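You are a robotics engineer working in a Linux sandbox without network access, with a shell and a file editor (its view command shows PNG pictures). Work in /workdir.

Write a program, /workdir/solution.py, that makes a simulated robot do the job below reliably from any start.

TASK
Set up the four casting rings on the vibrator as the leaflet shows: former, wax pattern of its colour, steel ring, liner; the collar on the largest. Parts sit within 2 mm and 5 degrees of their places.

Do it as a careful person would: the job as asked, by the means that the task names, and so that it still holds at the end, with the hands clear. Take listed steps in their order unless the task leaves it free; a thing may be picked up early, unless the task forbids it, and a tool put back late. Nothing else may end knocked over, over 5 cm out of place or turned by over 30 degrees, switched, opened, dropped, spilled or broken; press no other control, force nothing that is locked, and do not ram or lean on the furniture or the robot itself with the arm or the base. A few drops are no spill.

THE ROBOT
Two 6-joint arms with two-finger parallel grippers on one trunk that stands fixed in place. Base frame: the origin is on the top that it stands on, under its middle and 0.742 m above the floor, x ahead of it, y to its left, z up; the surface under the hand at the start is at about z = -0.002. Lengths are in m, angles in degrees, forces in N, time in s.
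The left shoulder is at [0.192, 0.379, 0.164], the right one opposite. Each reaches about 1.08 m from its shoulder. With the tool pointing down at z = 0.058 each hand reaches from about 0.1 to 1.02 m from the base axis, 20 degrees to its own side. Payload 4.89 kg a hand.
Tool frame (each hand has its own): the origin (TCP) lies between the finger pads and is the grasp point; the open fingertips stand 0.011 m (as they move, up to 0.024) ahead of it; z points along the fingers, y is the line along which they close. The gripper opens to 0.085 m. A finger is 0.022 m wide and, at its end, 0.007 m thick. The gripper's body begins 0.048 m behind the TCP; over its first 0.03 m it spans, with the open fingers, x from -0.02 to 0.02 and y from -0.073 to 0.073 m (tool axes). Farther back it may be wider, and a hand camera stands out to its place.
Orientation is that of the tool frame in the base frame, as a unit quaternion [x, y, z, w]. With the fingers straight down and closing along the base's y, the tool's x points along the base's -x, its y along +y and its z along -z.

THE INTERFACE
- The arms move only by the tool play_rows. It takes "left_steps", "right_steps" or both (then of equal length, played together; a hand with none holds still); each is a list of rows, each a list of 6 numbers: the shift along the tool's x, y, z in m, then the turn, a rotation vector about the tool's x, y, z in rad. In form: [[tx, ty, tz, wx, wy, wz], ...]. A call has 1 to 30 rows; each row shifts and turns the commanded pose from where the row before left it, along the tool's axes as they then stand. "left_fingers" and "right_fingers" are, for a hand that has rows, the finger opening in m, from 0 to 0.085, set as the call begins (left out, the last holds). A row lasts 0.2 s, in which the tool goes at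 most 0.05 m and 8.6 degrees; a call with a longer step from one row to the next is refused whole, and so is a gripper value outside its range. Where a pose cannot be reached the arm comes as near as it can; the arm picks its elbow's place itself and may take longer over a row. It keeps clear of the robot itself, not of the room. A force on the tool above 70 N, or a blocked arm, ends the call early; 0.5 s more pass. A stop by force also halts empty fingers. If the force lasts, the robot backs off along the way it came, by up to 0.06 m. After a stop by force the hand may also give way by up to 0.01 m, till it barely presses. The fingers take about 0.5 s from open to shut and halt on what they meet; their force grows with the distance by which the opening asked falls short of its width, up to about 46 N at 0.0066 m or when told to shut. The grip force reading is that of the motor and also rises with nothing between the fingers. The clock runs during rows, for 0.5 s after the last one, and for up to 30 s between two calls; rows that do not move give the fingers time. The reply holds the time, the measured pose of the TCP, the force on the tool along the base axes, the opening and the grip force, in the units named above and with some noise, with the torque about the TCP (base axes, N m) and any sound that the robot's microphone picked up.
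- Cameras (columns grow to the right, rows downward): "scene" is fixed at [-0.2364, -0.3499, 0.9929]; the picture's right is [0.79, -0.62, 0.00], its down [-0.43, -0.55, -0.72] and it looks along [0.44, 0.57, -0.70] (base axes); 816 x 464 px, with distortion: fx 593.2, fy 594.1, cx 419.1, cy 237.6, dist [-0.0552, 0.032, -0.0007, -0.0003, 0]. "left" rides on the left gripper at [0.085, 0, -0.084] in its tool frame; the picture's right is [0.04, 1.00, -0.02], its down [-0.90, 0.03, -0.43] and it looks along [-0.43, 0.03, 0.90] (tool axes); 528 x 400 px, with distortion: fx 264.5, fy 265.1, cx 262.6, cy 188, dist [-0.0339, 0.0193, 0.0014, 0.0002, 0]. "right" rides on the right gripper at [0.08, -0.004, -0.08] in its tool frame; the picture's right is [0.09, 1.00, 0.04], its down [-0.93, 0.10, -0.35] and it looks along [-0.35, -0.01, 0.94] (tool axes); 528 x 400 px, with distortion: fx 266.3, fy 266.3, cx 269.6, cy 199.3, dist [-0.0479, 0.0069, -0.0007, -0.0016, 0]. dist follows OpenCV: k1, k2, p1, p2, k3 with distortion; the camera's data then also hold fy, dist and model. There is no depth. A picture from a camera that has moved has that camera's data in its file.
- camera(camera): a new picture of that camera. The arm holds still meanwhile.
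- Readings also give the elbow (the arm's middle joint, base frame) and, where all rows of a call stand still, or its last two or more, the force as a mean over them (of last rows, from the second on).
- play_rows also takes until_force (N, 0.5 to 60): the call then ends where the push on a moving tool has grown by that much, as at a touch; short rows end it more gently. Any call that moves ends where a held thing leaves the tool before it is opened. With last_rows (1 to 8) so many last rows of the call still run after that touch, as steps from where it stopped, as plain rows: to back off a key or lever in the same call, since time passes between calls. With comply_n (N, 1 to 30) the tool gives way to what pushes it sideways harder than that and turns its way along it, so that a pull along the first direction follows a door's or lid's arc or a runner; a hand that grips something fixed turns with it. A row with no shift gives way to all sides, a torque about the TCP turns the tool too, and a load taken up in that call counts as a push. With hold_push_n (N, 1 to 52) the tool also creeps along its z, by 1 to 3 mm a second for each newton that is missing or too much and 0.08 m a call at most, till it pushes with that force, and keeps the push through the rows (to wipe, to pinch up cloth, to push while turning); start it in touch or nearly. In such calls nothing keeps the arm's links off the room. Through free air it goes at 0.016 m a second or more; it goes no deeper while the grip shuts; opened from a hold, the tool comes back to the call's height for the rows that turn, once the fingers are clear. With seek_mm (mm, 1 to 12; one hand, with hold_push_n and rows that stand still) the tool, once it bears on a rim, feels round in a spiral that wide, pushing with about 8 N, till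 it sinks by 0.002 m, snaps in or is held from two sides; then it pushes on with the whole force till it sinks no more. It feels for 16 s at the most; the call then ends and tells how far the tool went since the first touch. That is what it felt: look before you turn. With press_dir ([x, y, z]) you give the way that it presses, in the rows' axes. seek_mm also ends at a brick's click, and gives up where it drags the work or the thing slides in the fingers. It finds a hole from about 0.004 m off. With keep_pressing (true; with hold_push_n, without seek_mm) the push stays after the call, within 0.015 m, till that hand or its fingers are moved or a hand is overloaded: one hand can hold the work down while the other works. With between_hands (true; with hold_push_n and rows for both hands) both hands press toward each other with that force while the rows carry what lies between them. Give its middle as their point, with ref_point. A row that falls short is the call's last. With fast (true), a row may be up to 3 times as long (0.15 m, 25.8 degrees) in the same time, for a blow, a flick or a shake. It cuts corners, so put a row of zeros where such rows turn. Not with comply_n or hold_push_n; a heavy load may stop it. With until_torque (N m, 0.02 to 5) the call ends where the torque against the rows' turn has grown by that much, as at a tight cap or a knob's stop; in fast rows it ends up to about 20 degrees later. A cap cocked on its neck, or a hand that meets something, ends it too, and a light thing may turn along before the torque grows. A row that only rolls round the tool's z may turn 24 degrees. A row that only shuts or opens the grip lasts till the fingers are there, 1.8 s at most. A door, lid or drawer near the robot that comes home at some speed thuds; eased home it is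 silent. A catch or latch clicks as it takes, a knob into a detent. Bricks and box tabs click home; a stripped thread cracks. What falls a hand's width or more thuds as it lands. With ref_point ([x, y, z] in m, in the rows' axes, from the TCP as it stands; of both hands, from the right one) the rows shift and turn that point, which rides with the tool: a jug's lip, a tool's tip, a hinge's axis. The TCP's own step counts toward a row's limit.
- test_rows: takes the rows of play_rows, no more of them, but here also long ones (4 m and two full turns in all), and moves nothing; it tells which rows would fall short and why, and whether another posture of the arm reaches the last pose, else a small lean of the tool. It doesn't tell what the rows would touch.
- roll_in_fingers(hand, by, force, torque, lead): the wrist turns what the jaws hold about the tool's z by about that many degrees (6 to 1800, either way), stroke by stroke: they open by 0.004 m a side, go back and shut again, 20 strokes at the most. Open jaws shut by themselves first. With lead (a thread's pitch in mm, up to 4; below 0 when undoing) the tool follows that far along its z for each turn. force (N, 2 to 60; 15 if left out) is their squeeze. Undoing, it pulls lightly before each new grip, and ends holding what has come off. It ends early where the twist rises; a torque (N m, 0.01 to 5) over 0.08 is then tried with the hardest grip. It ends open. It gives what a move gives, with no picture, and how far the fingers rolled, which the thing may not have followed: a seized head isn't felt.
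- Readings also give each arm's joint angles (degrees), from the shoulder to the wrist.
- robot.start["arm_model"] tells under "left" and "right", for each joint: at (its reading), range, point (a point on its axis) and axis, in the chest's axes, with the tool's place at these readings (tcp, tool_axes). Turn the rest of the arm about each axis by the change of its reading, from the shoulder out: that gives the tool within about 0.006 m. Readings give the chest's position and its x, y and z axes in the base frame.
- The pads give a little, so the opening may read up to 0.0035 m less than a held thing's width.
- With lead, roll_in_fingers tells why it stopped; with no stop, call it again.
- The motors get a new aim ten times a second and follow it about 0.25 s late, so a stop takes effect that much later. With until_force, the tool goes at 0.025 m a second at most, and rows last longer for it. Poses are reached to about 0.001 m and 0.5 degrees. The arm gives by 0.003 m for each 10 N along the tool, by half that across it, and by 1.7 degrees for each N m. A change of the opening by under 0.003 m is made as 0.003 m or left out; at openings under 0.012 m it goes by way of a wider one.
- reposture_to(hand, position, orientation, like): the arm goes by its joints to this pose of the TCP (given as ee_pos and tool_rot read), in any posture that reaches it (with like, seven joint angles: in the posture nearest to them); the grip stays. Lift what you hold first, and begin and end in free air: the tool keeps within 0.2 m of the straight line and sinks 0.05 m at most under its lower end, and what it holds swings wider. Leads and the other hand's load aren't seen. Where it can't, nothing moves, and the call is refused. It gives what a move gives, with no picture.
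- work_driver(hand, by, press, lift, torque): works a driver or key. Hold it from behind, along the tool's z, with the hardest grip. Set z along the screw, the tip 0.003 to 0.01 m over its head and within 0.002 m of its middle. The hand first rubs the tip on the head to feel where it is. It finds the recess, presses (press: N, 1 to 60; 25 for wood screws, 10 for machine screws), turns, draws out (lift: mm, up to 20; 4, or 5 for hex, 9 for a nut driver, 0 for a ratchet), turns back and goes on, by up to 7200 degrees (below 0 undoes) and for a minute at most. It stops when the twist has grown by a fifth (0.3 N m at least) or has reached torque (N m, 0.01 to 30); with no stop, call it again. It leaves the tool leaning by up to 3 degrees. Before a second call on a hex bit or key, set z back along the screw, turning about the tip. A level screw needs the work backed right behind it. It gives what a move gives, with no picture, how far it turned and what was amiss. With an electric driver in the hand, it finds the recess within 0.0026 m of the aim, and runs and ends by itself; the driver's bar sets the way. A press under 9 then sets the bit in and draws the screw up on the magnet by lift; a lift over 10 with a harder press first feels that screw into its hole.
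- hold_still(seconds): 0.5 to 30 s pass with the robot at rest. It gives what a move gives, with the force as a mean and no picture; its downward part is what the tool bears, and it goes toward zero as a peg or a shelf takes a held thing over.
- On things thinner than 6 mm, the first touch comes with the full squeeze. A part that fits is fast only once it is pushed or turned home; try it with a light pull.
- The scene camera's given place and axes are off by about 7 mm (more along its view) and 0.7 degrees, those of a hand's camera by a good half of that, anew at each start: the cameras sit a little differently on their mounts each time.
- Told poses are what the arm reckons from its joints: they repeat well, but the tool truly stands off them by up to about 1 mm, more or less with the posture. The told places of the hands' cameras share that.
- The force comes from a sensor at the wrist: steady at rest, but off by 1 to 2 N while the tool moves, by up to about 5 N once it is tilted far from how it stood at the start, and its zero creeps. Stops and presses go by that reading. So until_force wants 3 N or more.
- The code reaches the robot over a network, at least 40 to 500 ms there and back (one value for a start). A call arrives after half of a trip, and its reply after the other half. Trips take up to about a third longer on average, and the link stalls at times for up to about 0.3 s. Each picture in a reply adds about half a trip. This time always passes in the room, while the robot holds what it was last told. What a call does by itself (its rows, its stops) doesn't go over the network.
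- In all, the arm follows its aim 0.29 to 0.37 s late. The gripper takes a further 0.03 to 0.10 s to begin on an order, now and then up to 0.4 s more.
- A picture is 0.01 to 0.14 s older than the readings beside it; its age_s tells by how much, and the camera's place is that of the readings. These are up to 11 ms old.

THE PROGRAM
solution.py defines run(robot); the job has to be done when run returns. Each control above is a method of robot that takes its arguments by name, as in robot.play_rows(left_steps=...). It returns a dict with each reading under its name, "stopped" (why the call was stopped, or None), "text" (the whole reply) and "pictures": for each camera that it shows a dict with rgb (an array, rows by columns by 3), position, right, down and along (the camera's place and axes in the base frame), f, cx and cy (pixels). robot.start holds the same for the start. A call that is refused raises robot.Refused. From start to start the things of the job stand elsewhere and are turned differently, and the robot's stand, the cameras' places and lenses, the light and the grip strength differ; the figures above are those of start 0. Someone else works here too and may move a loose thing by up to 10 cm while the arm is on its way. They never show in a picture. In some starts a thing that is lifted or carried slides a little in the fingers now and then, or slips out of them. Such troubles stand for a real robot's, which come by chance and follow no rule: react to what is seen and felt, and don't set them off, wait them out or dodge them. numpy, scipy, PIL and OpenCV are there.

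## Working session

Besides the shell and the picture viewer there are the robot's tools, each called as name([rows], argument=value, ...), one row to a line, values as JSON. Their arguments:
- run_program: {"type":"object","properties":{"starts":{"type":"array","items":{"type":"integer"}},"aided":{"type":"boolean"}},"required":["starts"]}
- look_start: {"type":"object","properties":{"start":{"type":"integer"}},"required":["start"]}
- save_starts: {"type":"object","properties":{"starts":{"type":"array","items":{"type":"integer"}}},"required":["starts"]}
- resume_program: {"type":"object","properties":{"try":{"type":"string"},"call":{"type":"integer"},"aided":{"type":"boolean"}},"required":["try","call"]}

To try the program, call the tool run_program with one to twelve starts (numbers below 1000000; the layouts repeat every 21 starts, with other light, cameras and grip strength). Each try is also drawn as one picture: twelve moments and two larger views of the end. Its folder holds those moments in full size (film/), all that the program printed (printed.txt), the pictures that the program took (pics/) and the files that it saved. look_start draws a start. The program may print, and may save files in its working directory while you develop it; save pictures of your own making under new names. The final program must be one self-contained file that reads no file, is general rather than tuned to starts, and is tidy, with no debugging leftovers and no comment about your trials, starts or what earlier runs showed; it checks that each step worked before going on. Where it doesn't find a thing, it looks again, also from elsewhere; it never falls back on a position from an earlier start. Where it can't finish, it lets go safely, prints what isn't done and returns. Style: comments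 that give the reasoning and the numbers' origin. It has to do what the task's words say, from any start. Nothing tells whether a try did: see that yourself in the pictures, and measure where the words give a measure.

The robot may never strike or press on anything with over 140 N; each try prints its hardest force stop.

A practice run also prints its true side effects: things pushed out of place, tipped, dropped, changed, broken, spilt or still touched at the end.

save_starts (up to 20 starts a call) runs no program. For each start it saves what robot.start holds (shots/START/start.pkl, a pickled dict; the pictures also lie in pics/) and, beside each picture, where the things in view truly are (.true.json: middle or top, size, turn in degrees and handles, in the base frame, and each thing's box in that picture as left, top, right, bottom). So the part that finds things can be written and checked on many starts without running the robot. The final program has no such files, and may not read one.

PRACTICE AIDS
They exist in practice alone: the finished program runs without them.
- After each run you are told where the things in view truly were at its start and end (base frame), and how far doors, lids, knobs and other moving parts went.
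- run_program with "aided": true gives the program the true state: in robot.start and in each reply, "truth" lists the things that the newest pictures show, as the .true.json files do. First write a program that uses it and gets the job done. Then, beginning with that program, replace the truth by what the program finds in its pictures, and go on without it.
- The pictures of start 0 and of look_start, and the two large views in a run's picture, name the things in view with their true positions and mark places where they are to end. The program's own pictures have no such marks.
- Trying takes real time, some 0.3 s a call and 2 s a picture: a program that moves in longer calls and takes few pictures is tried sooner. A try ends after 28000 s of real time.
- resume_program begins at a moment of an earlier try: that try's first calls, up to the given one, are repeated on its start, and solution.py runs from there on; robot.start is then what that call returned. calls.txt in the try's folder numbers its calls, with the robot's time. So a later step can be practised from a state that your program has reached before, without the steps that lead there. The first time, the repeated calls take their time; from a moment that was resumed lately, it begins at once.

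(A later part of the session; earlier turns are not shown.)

```bash
cd /workdir && ls && wc -l src/* && cat build.sh && cat src/a_base.py src/b_kit.py
```

```text
__pycache__
base_dev.py
build.sh
devhooks.py
devwrap.py
ed.py
exp1.py
kin0.py
lib.py
meas1.py
meas2.py
mont.py
pics
prog.py
progdev.py
runs
shots
solution.py
src
start0
t1.py
t10.py
t11.py
t12.py
t13.py
t14.py
t15.py
t2.py
t3.py
t4.py
t5.py
t6.py
t7.py
t8.py
t9.py
tmp
vis0.py
  111 src/a_base.py
  208 src/b_kit.py
  253 src/c_vision.py
  195 src/d_robot.py
  113 src/e_moves.py
  133 src/f_survey.py
  115 src/g_plan.py
  237 src/h_transfer.py
   48 src/i_job.py
    3 src/z_run.py
 1416 total
#!/bin/bash
# build.sh [dev]
cd /workdir; cat src/[a-z]_*.py > prog.py
if [ "$1" = dev ]; then cat prog.py devwrap.py devhooks.py > solution.py; else cp prog.py solution.py; fi
cat prog.py devwrap.py devhooks.py > progdev.py
python -m py_compile solution.py
"""Set up the four casting rings on the vibrator, as the leaflet shows.

The hand cameras are first calibrated on the vibrator's four coloured seats, which also gives
the height of the table and the size of the kit.  Every part is then found by fitting its known
outline to the pictures.  For each part the program chooses a hand and a grip that clear
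everything around, looks again just before gripping, measures the part in the fingers and its
place on the vibrator, lowers it in under a force guard and looks at the result.

Poses are 4 x 4 matrices in the base frame; most functions also take stacks of them.  Lengths
are in m and angles in rad; MM and DEG convert.
"""
import itertools
from collections import namedtuple

import cv2
import numpy as np
from scipy.optimize import least_squares
from scipy.spatial.transform import Rotation
from scipy.special import erf

MM, DEG = 1e-3, np.pi / 180
X, Y, Z = np.eye(3)


# ------------------------------------------------------------------------------------ geometry

def frame(origin=(0, 0, 0), turn=(0, 0, 0)):
    """The pose with this origin and rotation vector."""
    origin, turn = np.broadcast_arrays(np.asarray(origin, float), np.asarray(turn, float))
    pose = np.zeros(origin.shape[:-1] + (4, 4))
    matrices = Rotation.from_rotvec(turn.reshape(-1, 3).copy()).as_matrix()
    pose[..., :3, :3] = matrices.reshape(turn.shape + (3,))
    pose[..., :3, 3] = origin
    pose[..., 3, 3] = 1
    return pose


def along(axis, amounts):
    return np.multiply.outer(amounts, axis)


def turned(axis, angles):
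    return frame(turn=along(axis, angles))


def raised(pose, heights):
    return frame(along(Z, heights)) @ pose


def nudged(pose, pivot, motions):
    """A pose after shifts and turns (six numbers each) in the axes of a pivot."""
    return pivot @ frame(motions[..., :3], motions[..., 3:]) @ np.linalg.inv(pivot) @ pose


def place_of(pose):
    return pose[..., :3, 3]


def turn_of(pose):
    return Rotation.from_matrix(pose[..., :3, :3]).as_rotvec()


def yaw_of(pose):
    """The part of a pose's rotation that is about the vertical."""
    return np.arctan2(pose[..., 1, 0] - pose[..., 0, 1], pose[..., 0, 0] + pose[..., 1, 1])


def lean_of(pose):
    return np.arccos(np.clip(pose[..., 2, 2], -1, 1))


def carry_points(pose, points):
    return points @ np.swapaxes(pose[..., :3, :3], -1, -2) + pose[..., None, :3, 3]


def length(vectors):
    return np.sqrt((vectors * vectors).sum(-1))


def unit(vectors):
    return vectors / (length(vectors)[..., None] + 1e-12)


def radial(angles):
    return np.stack([np.cos(angles), np.sin(angles), np.zeros_like(angles)], -1)


def wrapped(angles):
    return (angles + np.pi) % (2 * np.pi) - np.pi


def grid(middle, reach, step):
    """The points of a level square grid that lie within reach of its middle."""
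    ticks = np.arange(-int(reach / step), int(reach / step) + 1) * step
    offsets = np.stack(np.meshgrid(ticks, ticks, [0.0]), -1).reshape(-1, 3)
    return middle + offsets[length(offsets) <= reach]


def box_distance(excess):
    """Signed distance from a box, given how far a point lies beyond each pair of its faces."""
    return length(np.maximum(excess, 0)) + np.minimum(excess.max(-1), 0)


def rod_distance(points, start, end):
    rod, offsets = (end - start)[..., None, :], points - start[..., None, :]
    share = np.clip((offsets * rod).sum(-1) / (rod * rod).sum(-1), 0, 1)
    return length(offsets - share[..., None] * rod)


inverse = np.linalg.inv


# ------------------------------------------------------------------------------------- the kit
# Sizes are those of a kit of scale 1, measured on the parts with a calibrated camera.  The whole
# kit is some percent larger or smaller; that one scale is found at each start.

COLOURS = ("red", "blue", "green", "yellow")            # the leaflet's code, largest set first
SIZES = ("large", "medium", "small", "mini")
SEAT_PLACES = np.array([[1, 1, 0], [1, -1, 0], [-1, 1, 0], [-1, -1, 0]]) * [40.17, 42.17, 0] * MM
VIBRATOR = np.array([160, 169, 58.5]) * MM              # up to the top of its plate
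RACK_PIECE = np.array([44, 30, 20]) * MM                # the rack's share of one pattern
LEAFLET_HEIGHT, LEAFLET_LEAN = 0.29, 28 * DEG           # it stands behind the kit, leaning back
RACK_FOOT = 12 * MM                                     # a racked pattern's tip over the table

# What each kind of part goes on, and the height of its foot over the foot of that.
Joint = namedtuple("Joint", "support height")
STACK = {"former": Joint("seat", 0.0), "pattern": Joint("former", 11 * MM),
         "ring": Joint("former", 5.6 * MM), "liner": Joint("ring", 0.0), "collar": Joint("ring", 46 * MM)}

SOCKET = np.array([5.3, 1.8, 19.0]) * MM                # top of a former's cone: radius, wall, height

# A pattern is a peg, a hub and 1 to 4 tooth-shaped heads, each given by (radius, height) along
# its side.  The heads stand evenly round the axis, the first toward the vibrator's -y, as in the
# leaflet's view from above.
PEG = np.array([[1.2, 0], [2.6, 1.2], [3, 2.8], [3, 8]]) * MM
HUB = np.array([[5.5, 7.7], [5.5, 16.4]]) * MM
HEAD = np.array([[2, 23.4], [4.05, 24.9], [4.4, 27.3], [4.2, 30.9], [3.3, 32]]) * MM
HEAD_SPREAD = np.array([8.7, 6.75, 5.1, 0]) * MM

# An outline is a list of short pieces of edge.  Each has a point on the edge (outer), one on the
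# part's own side of it (inner) and the step to the next piece.  On a rim, inner is an edge too.
Outline = namedtuple("Outline", "outer inner step rim seen")


def joined(pieces):
    pieces = [(outer, inner, np.broadcast_to(step, outer.shape),
               np.broadcast_to(rim, outer.shape[:2]), np.broadcast_to(seen, outer.shape[:2]))
              for outer, inner, step, rim, seen in pieces]
    return Outline(*(np.concatenate(field, 1) for field in zip(*pieces)))


class Part:
    """A part or seat.  Its pose has the origin at its foot and z along its axis."""

    def __init__(self, kind, size):
        self.kind, self.size = kind, size
        self.colour = {"ring": "steel", "liner": "white", "collar": "orange"}.get(kind, COLOURS[size])
        self.name = f"{SIZES[size]} {self.colour} {kind}"
        radius, height = 25 - 3.2 * size, 54 - 3 * size         # of the set's steel ring
        self.radius, self.wall, self.height = MM * np.array({
            "seat": (radius + 8.93, 3.15, 4.9),
            "former": (radius + 4.26, 2.8, 14.8),
            "pattern": (max(HEAD_SPREAD[size] / MM + 4.5, 5.5), 20, 32),
            "ring": (radius, 1.8, height),
            "liner": (radius - 2.1, 1.45, height - 3),
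            "collar": (29.0, 3.1, 22)}[kind])
        self.chamfer = {"seat": 1.4, "former": 1.8}.get(kind, 0) * MM    # height of that at its foot
        self.pose = None                                        # None while it is not found
        self.placed = False

    def heads(self):
        count = 4 - self.size
        return HEAD_SPREAD[self.size] * radial(np.arange(count) * 2 * np.pi / count - np.pi / 2)

    def twist(self, yaws):
        """What is left of turns about the axis, once those that change nothing are taken off."""
        count = len(self.heads())
        return wrapped(yaws * count) / count if self.kind == "pattern" and count > 1 else 0 * yaws

    def outline(self, eyes, count):
        """The edges seen from each of the eyes (own axes), with count pieces to a full rim."""
        return (self._pattern_outline if self.kind == "pattern" else self._tube_outline)(eyes, count)

    def _tube_outline(self, eyes, count):
        bearing = np.arctan2(eyes[:, 1:2], eyes[:, :1])
        flank = np.arccos(np.minimum(self.radius / (length(eyes[:, None, :2]) + 1e-9), 1))

        def end(radius, wall, height, up, pieces, hollow):
            angles = (np.arange(pieces) + 0.5) * 2 * np.pi / pieces - np.pi
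            out = radial(bearing + angles)
            facing = (eyes[:, 2:] - height) * up > 0.25 * length(eyes)[:, None]
            outer = radius * out + height * Z
            inner = outer - np.where(facing[..., None], wall * out, 3 * MM * up * Z)
            step = out[..., [1, 0, 2]] * ((Y - X) * 2 * np.pi * radius / pieces)
            return outer, inner, step, facing & hollow, facing | (np.abs(angles) < flank)

        pieces = [end(self.radius, self.wall, self.height, 1, count, True),
                  end(self.radius, self.wall, self.chamfer, -1, count, self.kind != "former")]
        steps = int(count * self.height / (3 * np.pi * self.radius))
        for side in (-1, 1) if steps else ():
            levels = along(Z, (np.arange(steps) + 0.5) * self.height / steps)
            outer = self.radius * radial(bearing + side * flank) + levels
            inner = self.radius * radial(bearing + side * (flank - 0.6)) + levels
            pieces.append((outer, inner, Z * self.height / steps, False, flank > 0.6))
        if self.kind == "former":
            outer, inner, step, facing, _ = end(*SOCKET, 1, count // 4, True)
            pieces.append((outer, inner, step, facing, facing))
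        return joined(pieces)

    def _pattern_outline(self, eyes, count):
        lumps = [(0 * Z, PEG), (0 * Z, HUB)] + [(foot, HEAD) for foot in self.heads()]
        middles = np.array([foot + side[:, 1].mean() * Z for foot, side in lumps])
        radii = np.array([side[:, 0].max() for _, side in lumps])
        angles = np.arange(count // 3) * 2 * np.pi / (count // 3)
        pieces = []
        for index, (foot, side) in enumerate(lumps):
            # A convex lump's outline is its farthest point in each direction across the sight.
            sight = unit(middles[index] - eyes)[:, None]
            across = unit(np.cross(sight, Z + 1e-6 * X))
            out = np.cos(angles)[:, None] * across + np.sin(angles)[:, None] * np.cross(sight, across)
            level = out * (X + Y)
            corner = side[(np.stack([length(level), out[..., 2]], -1) @ side.T).argmax(-1)]
            outer = foot + corner[..., :1] * unit(level) + corner[..., 1:] * Z
            # For what they hide of each other, the lumps count as balls.
            rays, others = unit(outer - eyes[:, None]), middles - eyes[:, None]
            ranges = length(others)[:, None]
            misses = ranges ** 2 - (rays @ np.swapaxes(others, 1, 2)) ** 2
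            free = ((misses > (1.17 * radii) ** 2) | (ranges >= ranges[..., index, None])).all(-1)
            step = np.cross(sight, out) * radii[index] * angles[1]
            pieces.append((outer, outer - 2.5 * MM * out, step, False, free))
        return joined(pieces)


class Bench:
    """What is known of the table and of all that stands on it."""

    def __init__(self):
        self.scale, self.table = 1.0, 0.0
        self.seats = [Part("seat", size) for size in range(4)]
        # The leaflet's steps in their order; within a step it goes from mini to large.
        self.parts = [Part(kind, size) for kind in ("former", "pattern", "ring", "liner")
                      for size in (3, 2, 1, 0)] + [Part("collar", 0)]
        self.vibrator = None
        self.boxes = []                                         # (middle pose, half sizes)
        # Boxes to keep out of.  At first that is everything lower than a standing leaflet.
        self.zones = [(frame(), np.array([2, 2, LEAFLET_HEIGHT]))]

    def support(self, part):
        return next(other for other in self.seats + self.parts
                    if (other.kind, other.size) == (STACK[part.kind].support, part.size))

    def home(self, part):
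        """A part's place: upright and central on its support, and turned as the vibrator is."""
        return frame(place_of(self.support(part).pose) + STACK[part.kind].height * self.scale * Z,
                     yaw_of(self.vibrator) * Z)

    def is_home(self, part, pose):
        """Whether a part is within the task's 2 mm and 5 degrees, less the error of measuring."""
        miss = inverse(self.home(part)) @ pose
        return (length(place_of(miss)[:2]) < 1.7 * MM and abs(place_of(miss)[2]) < 2.5 * MM
                and lean_of(miss) < 4 * DEG and abs(part.twist(yaw_of(miss))) < 4.5 * DEG)

    def mouth(self, part):
        """How high over its place a part first meets its support."""
        top = SOCKET[2] if part.kind == "pattern" else self.support(part).height
        return (top - STACK[part.kind].height) * self.scale

    def overhead(self, part):
        """How high over its place it passes 15 mm clear; a ring also has the pattern to pass."""
        pattern = (STACK["pattern"].height + HEAD[-1, 1] - STACK["ring"].height) * self.scale
        return (pattern if part.kind == "ring" else self.mouth(part)) + 15 * MM

    def sized(self, pose):
        """The map from a part's sizes at scale 1 to the base frame."""
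        return pose * [self.scale, self.scale, self.scale, 1]

    def stand_box(self, pose, size):
        self.boxes.append((raised(pose, size[2] * self.scale / 2), size * self.scale / 2))

    def fence_off_leaflet(self, behind):
        """Keep out of a slab that leans back from so far behind the vibrator's middle."""
        half = np.array([0.15, 1.0, LEAFLET_HEIGHT / 2 / np.cos(LEAFLET_LEAN)])
        self.zones = [(self.vibrator @ frame(behind * X, LEAFLET_LEAN * Y) @ frame(half * (X + Z)), half)]

    def distance(self, points, without=(), as_seen=False):
        """Signed distance of each point from the nearest thing.  For a hand, tubes are solid and
        the zones count; as seen, neither holds."""
        shape, points = points.shape[:-1], points.reshape(-1, 3)
        nearest = points[:, 2] - self.table
        for pose, half in self.boxes + ([] if as_seen else self.zones):
            local = carry_points(inverse(pose), points)
            nearest = np.minimum(nearest, box_distance(np.abs(local) - half))
        for part in self.seats + self.parts:
            if part.pose is None or part in without:
                continue
            bound = np.hypot(part.radius, part.height) * self.scale
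            near = np.flatnonzero(length(points - place_of(part.pose)) - bound < nearest)
            local = carry_points(inverse(self.sized(part.pose)), points[near])
            beyond = length(local[:, :2]) - part.radius
            if as_seen:
                beyond = np.maximum(beyond, -part.wall - beyond)
            excess = np.stack([beyond, np.abs(local[:, 2] - part.height / 2) - part.height / 2], -1)
            nearest[near] = np.minimum(nearest[near], box_distance(excess) * self.scale)
        return nearest.reshape(shape)

    def middle(self, part, pose):
        return place_of(pose) + pose[..., :3, 2] * part.height * self.scale / 2

    def has_room(self, part, pose):
        """Whether a part could be there without sharing the place of another loose one."""
        return all(length(self.middle(part, pose) - self.middle(other, other.pose))
                   > 0.8 * (part.radius + other.radius) * self.scale
                   for other in self.parts if other is not part and other.pose is not None and not other.placed)

    def hides(self, eye, points, part):
        """Which points of a part lie behind something else.  Steps are finer than any wall."""
        rays = along(unit(eye - points), np.arange(2, 110, 1.3) * MM)
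        return (self.distance(points + rays, [part], as_seen=True) < 0).any(0)
```

```bash
cd /workdir && cat src/c_vision.py
```

```text
# -------------------------------------------------------------------------------------- seeing

# Hue and half its range in degrees, and saturation, in a picture whose greys have been made grey.
# Orange and yellow are kept narrow, since the wooden rack lies between them.
HUES = {"red": (358, 16, 0.55), "orange": (22, 11, 0.58), "yellow": (47, 13, 0.6),
        "green": (138, 40, 0.36), "blue": (218, 25, 0.46)}

# seen: the share of a part's outline that is in sight; match: the share of that which fits.
Sighting = namedtuple("Sighting", "pose match seen")
FAIR_MATCH = 0.45                                       # a part that is there reaches 0.6 to 1
Edges = namedtuple("Edges", "points pixels normals doubt share")


def ramp(values, low, high):
    return np.clip((values - low) / (high - low), 0, 1)


def sample(image, pixels, method=cv2.INTER_LINEAR):
    rows = pixels.reshape(len(pixels), -1, 2).astype(np.float32)
    return cv2.remap(image, rows, None, method).reshape(pixels.shape[:-1] + image.shape[2:])


class View:
    """One picture of a hand camera, freed of lens distortion."""

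    def __init__(self, picture, hand):
        self.hand = hand
        self.told = camera_pose(picture)
        self.focal = np.array([picture["f"], picture.get("fy", picture["f"])])
        self.centre = np.array([picture["cx"], picture["cy"]])
        self.size = np.array(picture["rgb"].shape[1::-1])
        lens = np.vstack([np.column_stack([np.diag(self.focal), self.centre]), Z])
        maps = cv2.initUndistortRectifyMap(lens, np.array(picture.get("dist", [0.0] * 5), float),
                                           None, lens, self.size.tolist(), cv2.CV_32FC1)
        self.rgb = cv2.remap(picture["rgb"].astype(np.float32), *maps, cv2.INTER_CUBIC,
                             borderMode=cv2.BORDER_REPLICATE).clip(0, 255)
        self.free = np.zeros(self.rgb.shape[:2], np.float32)
        self.free[4:-4, 4:-4] = 1
        for block in hand.blocks():
            if carry_points(inverse(self.pose), block)[:, 2].max() > 0.03:
                corners = self.project(np.eye(4), block).round().astype(np.int32)
                cv2.fillConvexPoly(self.free, cv2.convexHull(corners), 0)
        self.free = cv2.erode(self.free, np.ones((7, 7)))
        self._find_grain()
        self._balance_colours()

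    def _find_grain(self):
        """The edges' directions, at doubled angle and with a length of up to 1 however faint
        they are, since steel on a grey table shows little contrast: sharp, and spread out."""
        light = cv2.GaussianBlur(np.sqrt(self.rgb + 5), (0, 0), 0.7)
        right, down = cv2.Sobel(light, -1, 1, 0), cv2.Sobel(light, -1, 0, 1)
        energy = (right ** 2 + down ** 2).sum(2)
        strongest = cv2.dilate(energy, np.ones((3, 3))) + 8 * np.median(energy) + 0.05
        sharp = np.dstack([(down ** 2 - right ** 2).sum(2), -2 * (right * down).sum(2)])
        sharp /= strongest[..., None]
        self.grain = [np.dstack([field, self.free]).astype(np.float32)
                      for field in (sharp, cv2.GaussianBlur(sharp, (0, 0), 1.5))]

    def _balance_colours(self):
        """Table, plate and leaflet are near grey and fill most of a picture; use them as white."""
        pixels = self.rgb[::4, ::4].reshape(-1, 3) + 5
        cast = np.median(pixels / pixels.mean(1, keepdims=True), 0)
        self.hsv = cv2.cvtColor(cv2.GaussianBlur((self.rgb + 5) / cast, (0, 0), 0.6), cv2.COLOR_RGB2HSV)
        self.tints = {}

    def tint(self, colour):
        """How well each pixel agrees with a colour, from 0 to 1."""
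        if colour not in self.tints:
            hue, depth, value = np.moveaxis(self.hsv, -1, 0)
            if colour == "steel":               # it mirrors its surroundings, but only weakly
                tint = ramp(depth, 0.5, 0.25)
            elif colour == "white":
                tint = ramp(depth, 0.4, 0.2) * ramp(value / np.percentile(value, 99), 0.35, 0.65)
            else:
                middle, half, usual = HUES[colour]
                off = np.abs((hue - middle + 180) % 360 - 180)
                tint = ramp(off, half * 1.25, half * 0.75) * ramp(depth / usual, 0.4, 0.75)
            self.tints[colour] = tint.astype(np.float32)
        return self.tints[colour]

    @property
    def pose(self):
        return self.hand.offset @ self.told @ self.hand.mount

    def project(self, pose, points):
        seen = carry_points(inverse(self.pose) @ pose, points)
        return seen[..., :2] / np.maximum(seen[..., 2:], 0.01) * self.focal + self.centre

    def shows(self, points, margin=0):
        pixels = self.project(np.eye(4), points)
        return ((pixels > margin) & (pixels < self.size - margin)).all(-1)


def camera_pose(picture):
    axes = np.column_stack([picture["right"], picture["down"], picture["along"]])
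    return frame(picture["position"], turn_of(axes))


class Finder:
    """Finds one part in some views.

    A search may shift and turn the part in the axes of a pivot; play holds the standard
    deviations of these six motions.  Squash maps the part's own axes to its shape in a grip."""

    def __init__(self, bench, part, views, squash=np.eye(4)):
        self.bench, self.part, self.views = bench, part, views
        self.shape = bench.sized(squash)

    def _trace(self, view, poses, count):
        models = poses @ self.shape
        outline = self.part.outline(place_of(inverse(models) @ view.pose), count)
        outer = view.project(models, outline.outer)
        step = view.project(models, outline.outer + outline.step) - outer
        return outline, outer, view.project(models, outline.inner), step

    def score(self, poses, count, blurred):
        """A quick measure, for many poses at once, of edges and colour along the outline."""
        sums = np.zeros((4, len(poses)))
        middles = carry_points(poses @ self.shape, self.part.height / 2 * Z[None])[:, 0]
        for view in self.views:
            shown = np.flatnonzero(view.shows(middles))
            for first in range(0, len(shown), 1000):
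                some = shown[first:first + 1000]
                outline, outer, inner, step = self._trace(view, poses[some], count)
                span = length(step) + 1e-9
                right, down = step[..., 0] / span, step[..., 1] / span
                outside, inside = sample(view.grain[blurred], outer), sample(view.grain[blurred], inner)
                grain = np.where(outline.rim[..., None], (outside + inside) / 2, outside)
                edge = grain[..., 0] * (right ** 2 - down ** 2) + grain[..., 1] * 2 * right * down
                weight = span * outline.seen * (1 + outline.rim)
                weight *= outside[..., 2] / (weight.sum(1, keepdims=True) + 1e-9)
                tint = sample(view.tint(self.part.colour), (outer + inner) / 2)
                sums[:, some] += [(weight * value).sum(1) for value in (1, edge, tint, edge * tint)]
        edge, tint, both = sums[1:] / (np.maximum(sums[0], 0.6) + 0.1)
        return 0.2 * tint + 0.5 * edge * tint + 0.5 * both

    def edges(self, view, pose, reach=1.5):
        """Where the picture has each piece of the outline, to a fraction of a pixel.

        Across a piece, the colours should be one blurred step, or two on a rim.  Their levels
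        are left free; how well that fits, over shifts of up to reach pixels, gives the shift
        and its doubt."""
        outline, *traced = self._trace(view, pose[None], 48)
        points = np.where(outline.rim[0, :, None], (outline.outer + outline.inner)[0] / 2, outline.outer[0])
        outer, inner, step = (field[0] for field in traced)
        share = length(step) * outline.seen[0] * (1 + 2 * outline.rim[0])
        used = outline.seen[0] & (length(step) > 0.7) & (sample(view.free, outer) > 0.99)
        if view.hand.calibrated:
            places = carry_points(pose @ self.shape, points[used])
            used[used] = ~self.bench.hides(place_of(view.pose), places, self.part)
        if not used.any():
            return None
        outer, inner, step, rim = outer[used], inner[used], step[used], outline.rim[0, used]
        normals = unit(step[:, ::-1] * [1, -1])
        width = ((outer - inner) * normals).sum(1)
        normals, width = normals * np.where(width < 0, -1, 1)[:, None], np.abs(width) * rim
        across = np.arange(4, -4.1 - min(width.max(), 12), -0.5)
        line = outer[:, None] + across[:, None] * normals[:, None]
        colours = np.mean([sample(view.rgb, line + k * step[:, None], cv2.INTER_CUBIC)
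                           for k in (-0.3, 0, 0.3)], 0)
        window = np.clip(reach + 2 + width[:, None] / 2 - np.abs(across + width[:, None] / 2), 0, 1)
        shifts = np.linspace(-reach, reach, 15)
        past = np.broadcast_to(across - shifts[:, None], (len(outer), 15, len(across)))
        blur = 1.3                                      # sqrt(2) times the cameras' 0.9 px
        steps = np.stack([np.ones_like(past), erf(past / blur),
                          erf((past + width[:, None, None]) / blur)], -2) * window[:, None, None]
        colours = colours * window[..., None]
        sums = steps @ colours[:, None]
        levels = np.linalg.solve(steps @ np.swapaxes(steps, -1, -2) + 1e-4 * np.eye(3), sums)
        misfit = (colours ** 2).sum((1, 2))[:, None] - (levels * sums).sum((2, 3))
        least = misfit.min(1, keepdims=True)
        # Neighbouring samples and the three colours share their errors, about 6 of them each.
        noise = 6 * (least / (3 * (window ** 2).sum(1, keepdims=True)) + 3)
        odds = np.exp((least - misfit) / (2 * noise))
        odds /= odds.sum(1, keepdims=True)
        shift = odds @ shifts
        doubt = np.sqrt(np.maximum(odds @ shifts ** 2 - shift ** 2, 0) + 0.2 ** 2)
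        tint = sample(view.tint(self.part.colour), (outer + inner) / 2 + shift[:, None] * normals)
        doubt[(doubt > 0.55) | (odds[:, 0] + odds[:, -1] > 0.25) | (tint < 0.2)] = np.inf
        pixels = view.project(pose @ self.shape, points[used]) + shift[:, None] * normals
        return Edges(points[used], pixels, normals, doubt, share[used] / share.sum())

    def fit(self, pose, pivot, play, start=np.zeros(6)):
        """Robust least squares on the edges, held toward the given pose as firmly as play says.

        A seventh unknown lets the size give by 0.4 %, the doubt of the kit's figures, so that a
        single picture does not read too much distance out of a part's apparent size."""
        def moved(amounts):
            return nudged(pose, pivot, amounts[..., :6] * play)

        def misses(amounts):
            growth = 0.004 * amounts[:, 6, None, None]
            top = self.part.height * Z
            return np.concatenate([
                ((view.project(moved(amounts) @ self.shape, e.points + growth * (e.points - top))
                  - e.pixels) * e.normals).sum(-1) for view, e in found], 1)

        amounts = np.append(start, 0.0)
        views = [view for view in self.views if view.shows(place_of(moved(amounts))[None], -40)[0]]
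        for reach in (2.0, 1.5, 1.5):
            found = [(view, self.edges(view, moved(amounts), reach)) for view in views]
            found = [(view, e) for view, e in found if e]
            if not found:
                return Sighting(moved(amounts), 0.0, 0.0)
            doubt = np.concatenate([e.doubt for _, e in found])
            for _ in range(5):
                miss = misses(amounts + np.vstack([np.zeros(7), 1e-3 * np.eye(7)])) / doubt
                slopes, trust = (miss[1:] - miss[0]) / 1e-3, 1 / (1 + (miss[0] / 1.5) ** 2)
                amounts -= np.linalg.solve((slopes * trust) @ slopes.T + 4 * np.eye(7),
                                           (slopes * trust) @ miss[0] + 4 * amounts)
        share = np.concatenate([e.share for _, e in found])
        # A tooth is not quite round: its outline strays from the model's by about 0.3 mm.
        slack = 1.0 if self.part.kind == "pattern" else 0.7
        hits = np.isfinite(doubt) * np.exp(-(misses(amounts[None])[0] / slack) ** 4)
        return Sighting(moved(amounts), float(hits @ share / max(share.sum(), 0.3)), share.sum())

    def near(self, pose, play, pivot=None, trials=600):
        """The best fit within about twice the play: a narrowing random search, then the fit."""
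        if pivot is None:
            pivot = frame(carry_points(pose @ self.shape, self.part.height * 0.7 * Z[None])[0])
        chance, best = np.random.default_rng(0), np.zeros((1, 6))
        for stage, spread in enumerate((1.2, 0.5, 0.25, 0.12, 0.06)):
            count = trials if stage == 0 else trials // 2
            amounts = best[np.arange(count) % len(best)] + spread * chance.standard_normal((count, 6))
            amounts = np.vstack([best, amounts])
            poses = nudged(pose, pivot, amounts * play)
            scores = self.score(poses, 24, blurred=stage < 3) - 0.002 * (amounts ** 2).sum(1)
            best = amounts[np.argsort(-scores)[:10 - 2 * stage]]
        return self.fit(pose, pivot, play, best[0])

    def among(self, poses, play, wanted):
        """The best few sightings, well apart, that start from any of a great many poses."""
        poses = poses[np.argsort(-self.score(poses, 12, blurred=True))]
        # Only the best of each small cell goes on, or one large patch of colour takes all places.
        cells = np.round(self.bench.middle(self.part, poses)[:, :2] / (6 * MM))
        poses = poses[np.sort(np.unique(cells, axis=0, return_index=True)[1])[:120]]
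        pivots = frame(self.bench.middle(self.part, poses))[:, None]
        motions = np.random.default_rng(0).standard_normal((25, 6)) * play
        poses = nudged(poses[:, None], pivots, motions).reshape(-1, 4, 4)
        poses = poses[np.argsort(-self.score(poses, 24, blurred=True))]
        sightings = []
        while len(poses) and len(sightings) < wanted:
            sightings.append(self.near(poses[0], play, trials=150))
            middles = self.bench.middle(self.part, poses)
            poses = poses[length(middles - middles[0]) > 12 * MM]
        return sorted(sightings, key=lambda sighting: -sighting.match)


def play_of(level, height, lean=0.0, yaw=0.0):
    """Play in mm and degrees: in the two level directions, in height, in lean and in yaw."""
    return np.array([level * MM, level * MM, height * MM, lean * DEG, lean * DEG, yaw * DEG])
```

```bash
cd /workdir && cat src/d_robot.py src/e_moves.py
```

```text
# ----------------------------------------------------------------------------------- the robot
# Link lengths are those of robot.start["arm_model"]; thicknesses are read off the pictures.

UPPER_ARM, FOREARM, WRIST_LINK, TOOL_LENGTH = 0.425, 0.392, 0.1, 0.2421
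SHOULDER_OFFSET, ELBOW_OFFSET, WRIST_OFFSET = 0.138, 0.007, 0.134       # out of the arm's plane
MAST = (np.array([0.015, 0, 0.05]), np.array([-0.2, 0, 0.8]), 0.04)
DOWN = turned(Y, np.pi)                                                 # the fingers point down
FULLY_OPEN = 0.085


class Setback(Exception):
    """A step did not work out; the hand has to let go safely and try again."""


class Stopped(Setback):
    """A move ended early."""


def fingertip(opening):
    """How far the tips stand ahead of the TCP.  They swing on 57.5 mm links, which gives the
    stated 11 mm when open and 24 mm when shut."""
    return np.sqrt(0.0575 ** 2 - (opening / 2 - 0.0057) ** 2) - 0.033


def finger_blocks(opening):
    """The corners of convex blocks that cover each finger's pad and its links."""
    # Sections: distance behind the tip, half width, and inner and outer face from the pad, in mm.
    pad = ((0, 11, 0, 8), (7, 11, 0, 14), (38, 11, 0, 17))
    links = ((30, 12, 6, 16), (45, 20, 2, 33), (95, 20, -10, 40))
    return [np.array([[x * half * MM, side * (opening / 2 + y * MM), fingertip(opening) - back * MM]
                      for back, half, *faces in sections for x in (-1, 1) for y in faces])
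            for side in (-1, 1) for sections in (pad, links)]


def gripper_balls(opening):
    """Balls (x, y, z, radius in the tool's axes) that stand for fingers, body and camera."""
    finger = [(x, y, 0.5, 0.5) for x in (-10.5, 0, 10.5) for y in (0.5, 7.5)]
    finger += [(x, 7, back, 7) for x in (-5, 5) for back in (11, 22)]
    finger += [(x, y, back, y) for x in (-5, 5) for y, back in ((11, 34), (17, 48))]
    balls = [(x * MM, side * (opening / 2 + y * MM), fingertip(opening) - back * MM, radius * MM)
             for side in (-1, 1) for x, y, back, radius in finger]
    balls += [(0, side * (0.042 + opening / 10), -0.068, 0.025) for side in (-1, 0, 1)]
    balls += [(0, 0, -0.105, 0.045), (-0.032, 0, -0.104, 0.032), (0.05, 0, -0.11, 0.02)]
    return np.array(balls + [(0.085, 0, -0.098, 0.021)])


class Hand:
    """One arm with its gripper and camera."""

    def __init__(self, link, name):
        self.link, self.name = link, name
        self.side = 1 if name == "right" else -1
        start = link.robot.start
        self.shoulder = np.add(start["chest position"], start["arm_model"][name]["point"][0])
        self.offset = np.eye(4)         # from where this arm reckons things to where the left does
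        self.mount = np.eye(4)          # from the camera's told pose to its true one
        self.calibrated = False
        self.aim = self.pose            # the commanded pose, from which rows go on
        self.asked = FULLY_OPEN
        self.camera = inverse(self.pose) @ camera_pose(start["pictures"][name])
        self.held = self.grip = None    # the part in the fingers, and its pose in the tool's axes

    def reading(self, key):
        return self.link.readings[f"{self.name}_{key}"]

    @property
    def pose(self):
        turn = Rotation.from_quat(self.reading("tool_rot")).as_rotvec()
        return self.offset @ frame(self.reading("ee_pos"), turn)

    @property
    def opening(self):
        return self.reading("grip_width")

    def posture(self, poses):
        """Inverse kinematics with the elbow up: whether each pose is in reach, the angle of the
        last joint, and the links as rods (start, end, radius) from the foot to the wrist."""
        tool = poses[..., :3, 2]
        wrist = place_of(poses) - TOOL_LENGTH * tool
        out = wrist - self.shoulder
        swing = np.arcsin(np.minimum(WRIST_OFFSET / length(out[..., :2]), 1))
        ahead = radial(np.arctan2(out[..., 1], out[..., 0]) - self.side * swing)
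        inward = self.side * np.cross(Z, ahead)
        link = unit(self.side * np.cross(tool, inward))
        knee = wrist - WRIST_LINK * link
        far, high = ((knee - self.shoulder) * ahead).sum(-1), (knee - self.shoulder)[..., 2]
        cosine = (far ** 2 + high ** 2 - UPPER_ARM ** 2 - FOREARM ** 2) / (2 * UPPER_ARM * FOREARM)
        bend = np.arccos(np.clip(cosine, -1, 1))
        lift = np.arctan2(far, high) - np.arctan2(FOREARM * np.sin(bend), UPPER_ARM + FOREARM * cosine)
        upper = UPPER_ARM * (np.sin(lift)[..., None] * ahead + along(Z, np.cos(lift)))
        roll = np.arctan2((link * poses[..., :3, 1]).sum(-1), -(link * poses[..., :3, 0]).sum(-1))
        shoulder = self.shoulder + 0 * inward
        root, elbow = shoulder + SHOULDER_OFFSET * inward, shoulder + ELBOW_OFFSET * inward + upper
        cuff = knee - (WRIST_OFFSET - ELBOW_OFFSET) * inward
        rods = [(shoulder - 0.12 * Z, shoulder - 0.115 * Z, 0.075), (shoulder - 0.1 * Z, shoulder + 0.02 * Z, 0.054),
                (shoulder, root + 0.02 * inward, 0.054), (root, root + upper, 0.064),
                (root + upper, elbow, 0.055), (elbow, cuff, 0.04),
                (cuff - 0.02 * inward, knee, 0.04), (knee - 0.02 * link, wrist, 0.04),
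                (wrist - 0.02 * tool, wrist + 0.09 * tool, 0.04)]
        # The elbow's range is 2 to 164 degrees and the roll's 175 either way; keep off the ends,
        # most of all off the stretched arm, which follows badly.
        reached = (bend > 20 * DEG) & (bend < 161 * DEG) & (np.abs(roll) < 168 * DEG) & (swing < 1.1)
        reached &= np.abs((tool * inward).sum(-1)) < 0.9                # beyond, the wrist locks up
        return reached, roll, rods

    def blocks(self):
        """The corners of convex blocks round what the camera may see of its own arm."""
        blocks = [carry_points(self.pose, block) for block in finger_blocks(self.opening)]
        ball = unit(np.array(list(itertools.product((-1, 0, 1), repeat=3))))
        for start, end, radius in self.posture(self.pose)[2][2:4]:
            middles = np.linspace(start, end, 6)[:, None]
            blocks += [(middles[k:k + 2] + 1.15 * radius * ball).reshape(-1, 3) for k in range(5)]
        return blocks

    def play(self, poses, opening=None, **options):
        """Go through the poses, one row each.  Returns why that stopped early, or None."""
        rows = self._rows(poses)
        if opening is not None:
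            options[f"{self.name}_fingers"] = self.asked = float(np.clip(opening, 0, FULLY_OPEN))
        for first in range(0, len(rows), 30):
            options[f"{self.name}_steps"] = rows[first:first + 30].tolist()
            self.link.readings = self.link.robot.play_rows(**options)
            self.aim, stopped = poses[:first + 30][-1], self.link.readings["stopped"]
            miss = inverse(self.aim) @ self.pose
            # Poses are reached to 1 mm and 0.5 degrees; four times that means it fell short.
            if stopped or length(place_of(miss)) > 4 * MM or length(turn_of(miss)) > 2 * DEG:
                self.aim = self.pose
                return stopped or "the arm fell short"
        if length(rows[:, :3]).sum() > 0.01:
            # Half of a miss is taken for an error of the aim; the rest is the joints sticking.
            self.aim = self.aim @ frame(place_of(miss) / 2, turn_of(miss) / 2)
        return None

    def _rows(self, poses):
        steps = inverse(np.concatenate([self.aim[None], poses[:-1]])) @ poses
        return np.hstack([place_of(steps), turn_of(steps)])

    def allows(self, poses, last=1):
        """Whether the robot's own check passes a way.  That takes 30 rows, so all but the last
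        few poses are thinned out."""
        kept = np.append(np.linspace(0, len(poses) - 1, 31 - last).round(), len(poses) - 1 - np.arange(last))
        rows = self._rows(poses[np.unique(kept).astype(int)])
        reply = self.link.robot.test_rows(**{f"{self.name}_steps": rows.tolist()})
        return "fall short" not in reply["text"]

    def slide(self, goal, step, **options):
        """Go straight to a pose nearby, so far in a row."""
        return self.play(straight(self.aim, goal, step), **options)

    def fingers(self, opening):
        self.play(np.array([self.aim] * 3), opening)

    def look(self):
        """A picture is up to 0.14 s older than its pose, so rest for a row first."""
        self.play(self.aim[None])
        if self.held:
            self.held.pose = self.pose @ self.grip
        return View(self.link.robot.camera(camera=self.name)["pictures"][self.name], self)


class Link:
    """The robot and its latest readings, which both hands share."""

    def __init__(self, robot):
        self.robot, self.readings = robot, robot.start


def straight(start, goal, step):
    shift, turn = place_of(goal) - place_of(start), turn_of(inverse(start) @ goal)
    rows = int(max(length(shift) / step, length(turn) / (6 * DEG))) + 1
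    shares = np.arange(1, rows + 1) / rows
    return frame(along(shift, shares)) @ start @ turned(turn, shares)


def swing(hand, start, goal, laps, timing, step):
    """The way from start to goal round the arm's own foot, with so many extra turns of yaw.  With
    a timing of -1 the tool turns before it goes, with 1 after, and with 0 as it goes.
    Yaw and lean change separately, so that a part that is upright at both ends stays upright."""
    ends = np.array([place_of(start), place_of(goal)]) - hand.shoulder
    bearings, radii = np.arctan2(ends[:, 1], ends[:, 0]), length(ends[:, :2])
    first, last = frame(turn=turn_of(start)), frame(turn=turn_of(goal))
    yaw = yaw_of(last @ first.T) + 2 * np.pi * laps
    lean = turn_of(first.T @ turned(Z, -yaw) @ last)
    way = length(np.array([np.ptp(bearings) * radii.max(), np.ptp(radii), np.ptp(ends[:, 2])]))
    going, turning = int(way / step) + 1, int((abs(yaw) + length(lean)) / (8 * DEG)) + 1
    rows = np.arange(going + turning if timing else max(going, turning)) + 1
    gone = done = rows / len(rows)
    if timing:
        gone = np.clip((rows - turning * (timing < 0)) / going, 0, 1)
        done = np.clip((rows - going * (timing > 0)) / turning, 0, 1)
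    bearing, radius, height = (np.interp(gone, [0, 1], ends) for ends in (bearings, radii, ends[:, 2]))
    places = hand.shoulder + radius[:, None] * radial(bearing) + along(Z, height)
    return frame(places, along(Z, yaw * done)) @ first @ turned(lean, done)


class Arms:
    """Both hands, and their ways through free air."""

    # Where a resting hand waits, from its shoulder.  The left arm swings back, since only that
    # turns its bulky shoulder away from the parts by its foot.
    RESTS = {"left": ([-0.38, 0.27, 0.2], 160 * DEG), "right": ([0.35, 0.1, 0.2], 0.0)}

    def __init__(self, robot, bench):
        link = Link(robot)
        self.bench, self.hands = bench, [Hand(link, "left"), Hand(link, "right")]

    def other(self, hand):
        return self.hands[1 - self.hands.index(hand)]

    def rest_pose(self, hand):
        offset, yaw = self.RESTS[hand.name]
        return frame(hand.shoulder + offset, yaw * Z) @ DOWN

    def balls(self, opening, part=None, grip=None):
        """The gripper's balls, with points round both ends of the part that it holds."""
        balls = gripper_balls(opening)
        if part is None:
            return balls
        disc = np.vstack([part.radius * radial(np.arange(10) * np.pi / 5), np.zeros(3)])
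        points = carry_points(self.bench.sized(grip), np.vstack([disc, disc + part.height * Z]))
        return np.vstack([balls, np.pad(points, ((0, 0), (0, 1)))])

    def gap(self, poses, balls, without=()):
        """How far the balls stay from the things on the bench, at each pose of the tool."""
        return (self.bench.distance(carry_points(poses, balls[:, :3]), without) - balls[:, 3]).min(-1)

    def freedom(self, hand, poses, other_pose=None):
        """The room that is left before the arm meets the robot or the bench; -1 where a pose is
        out of reach.  The robot's own check keeps 22 mm between its links; this agrees with
        it to about 10 mm, so it ranks poses and test_rows has the last word."""
        reached, _, rods = hand.posture(poses)
        other = self.other(hand)
        other_pose = self.rest_pose(other) if other_pose is None else other_pose
        other_gripper = (place_of(other_pose), place_of(other_pose @ frame(-0.1 * Z)), 0.1)
        body = rods[:4] + other.posture(other_pose)[2] + [other_gripper, MAST]
        wrist = np.stack([a + (b - a) * share for a, b, _ in rods[6:] for share in np.linspace(0, 1, 4)], -2)
        balls = gripper_balls(0.06)
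        balls = balls[balls[:, 3] > 5 * MM]
        points = np.concatenate([wrist, carry_points(poses, balls[:, :3])], -2)
        radii = np.concatenate([np.full(wrist.shape[-2], 0.04), balls[:, 3]])
        gaps = [(rod_distance(points, a, b) - radii - radius).min(-1) for a, b, radius in body]
        gaps.append(rod_distance(rods[4][0][..., None, :], *MAST[:2])[..., 0] - MAST[2] - rods[4][2])
        room = np.minimum(np.min(gaps, 0) - 0.022, self.bench.distance(wrist).min(-1) - 0.075)
        return np.where(reached, room, -1.0)

    def ways(self, hand, start, goal, balls, without=(), step=0.04, other_pose=None):
        """Ways up, across and down that pass 12 mm clear, the lowest first.  All of them pass
        over the height of the tallest loose part, since that may have been moved."""
        lowest = [(carry_points(end, balls[:, :3])[:, 2] - balls[:, 3]).min() for end in (start, goal)]
        needed = min(self.freedom(hand, np.array([start, goal]), other_pose).min() - 6 * MM, 6 * MM)
        first = max(self.bench.table + 0.07 * self.bench.scale, min(lowest))
        for level in np.arange(first, max(first, 0.36) + 0.01, 0.012):
            up, over = (raised(end, max(level - low, 0)) for end, low in zip((start, goal), lowest))
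            if self.freedom(hand, np.array([up, over]), other_pose).min() < max(needed, -0.02):
                continue
            for timing, laps in itertools.product((0, -1, 1), (0, -1, 1)):
                across = np.concatenate([up[None], swing(hand, up, over, laps, timing, 0.015)])
                if (np.abs(np.diff(hand.posture(across)[1])).max() < np.pi      # no way past the roll's end
                        and self.gap(across[1:], balls, without).min() > 12 * MM
                        and self.freedom(hand, across, other_pose).min() > max(needed, -0.02)):
                    # The arm follows late and would cut the corners, so it rests a row in each.
                    yield np.concatenate([straight(start, up, step), up[None],
                                          swing(hand, up, over, laps, timing, step), over[None],
                                          straight(over, goal, step)])

    def ways_from_here(self, hand, goal, opening):
        balls = self.balls(max(opening, hand.opening), hand.held, hand.grip)
        ways = self.ways(hand, hand.aim, goal, balls, [hand.held], 0.02 if hand.held else 0.04,
                         self.other(hand).pose)
        return (way for way in itertools.islice(ways, 8) if hand.allows(way))

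    def travel(self, hand, goal, opening=None):
        """Take a hand to a pose in free air.  Returns False, without moving it, if it has no way."""
        way = next(self.ways_from_here(hand, goal, opening or 0), None)
        if way is None:
            return False
        stopped = hand.play(way, opening)
        if stopped:
            raise Stopped(stopped)
        return True

    def resting(self, hand):
        return length(place_of(hand.pose) - place_of(self.rest_pose(hand))) < 0.02

    def rest(self, hand):
        if not self.resting(hand) and not self.travel(hand, self.rest_pose(hand)):
            raise Setback(f"the {hand.name} hand has no way to its rest")

    def look_at(self, hand, point, distance, slant=0.0, yaw=None):
        """A view of a point, as nearly as the arm can from that distance and with the line of
        sight slanted that much from upright; None if it cannot get there at all."""
        # A little above the middle of the picture, where the fingers are not in the way.
        sight = hand.camera[:3, :3] @ unit(Z - 0.12 * Y)
        yaws, tilts, farther = (values.ravel() for values in np.meshgrid(
            np.arange(0, 360, 20) * DEG, np.arange(-36, 37, 12) * DEG, [1, 1.2, 1.5]))
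        turns = turned(Z, yaws) @ DOWN @ turned(Y, np.arctan2(-sight[0], sight[2]) - slant + tilts)
        poses = frame(point) @ turns @ frame(-place_of(hand.camera) - along(sight, distance * farther))
        off_yaw = (np.abs(wrapped(yaws - yaw_of(hand.pose @ DOWN))) / 2 if yaw is None
                   else np.abs(wrapped(yaws - yaw)) * 2)
        cost = off_yaw + np.abs(tilts) * 5 + farther * 4
        usable = (self.freedom(hand, poses) > 18 * MM) & (self.gap(poses, self.balls(FULLY_OPEN)) > 25 * MM)
        for pose in poses[usable][np.argsort(cost[usable])[:6]]:
            self.rest(self.other(hand))
            if self.travel(hand, pose, None if hand.held else FULLY_OPEN):
                return hand.look()
        return None
```

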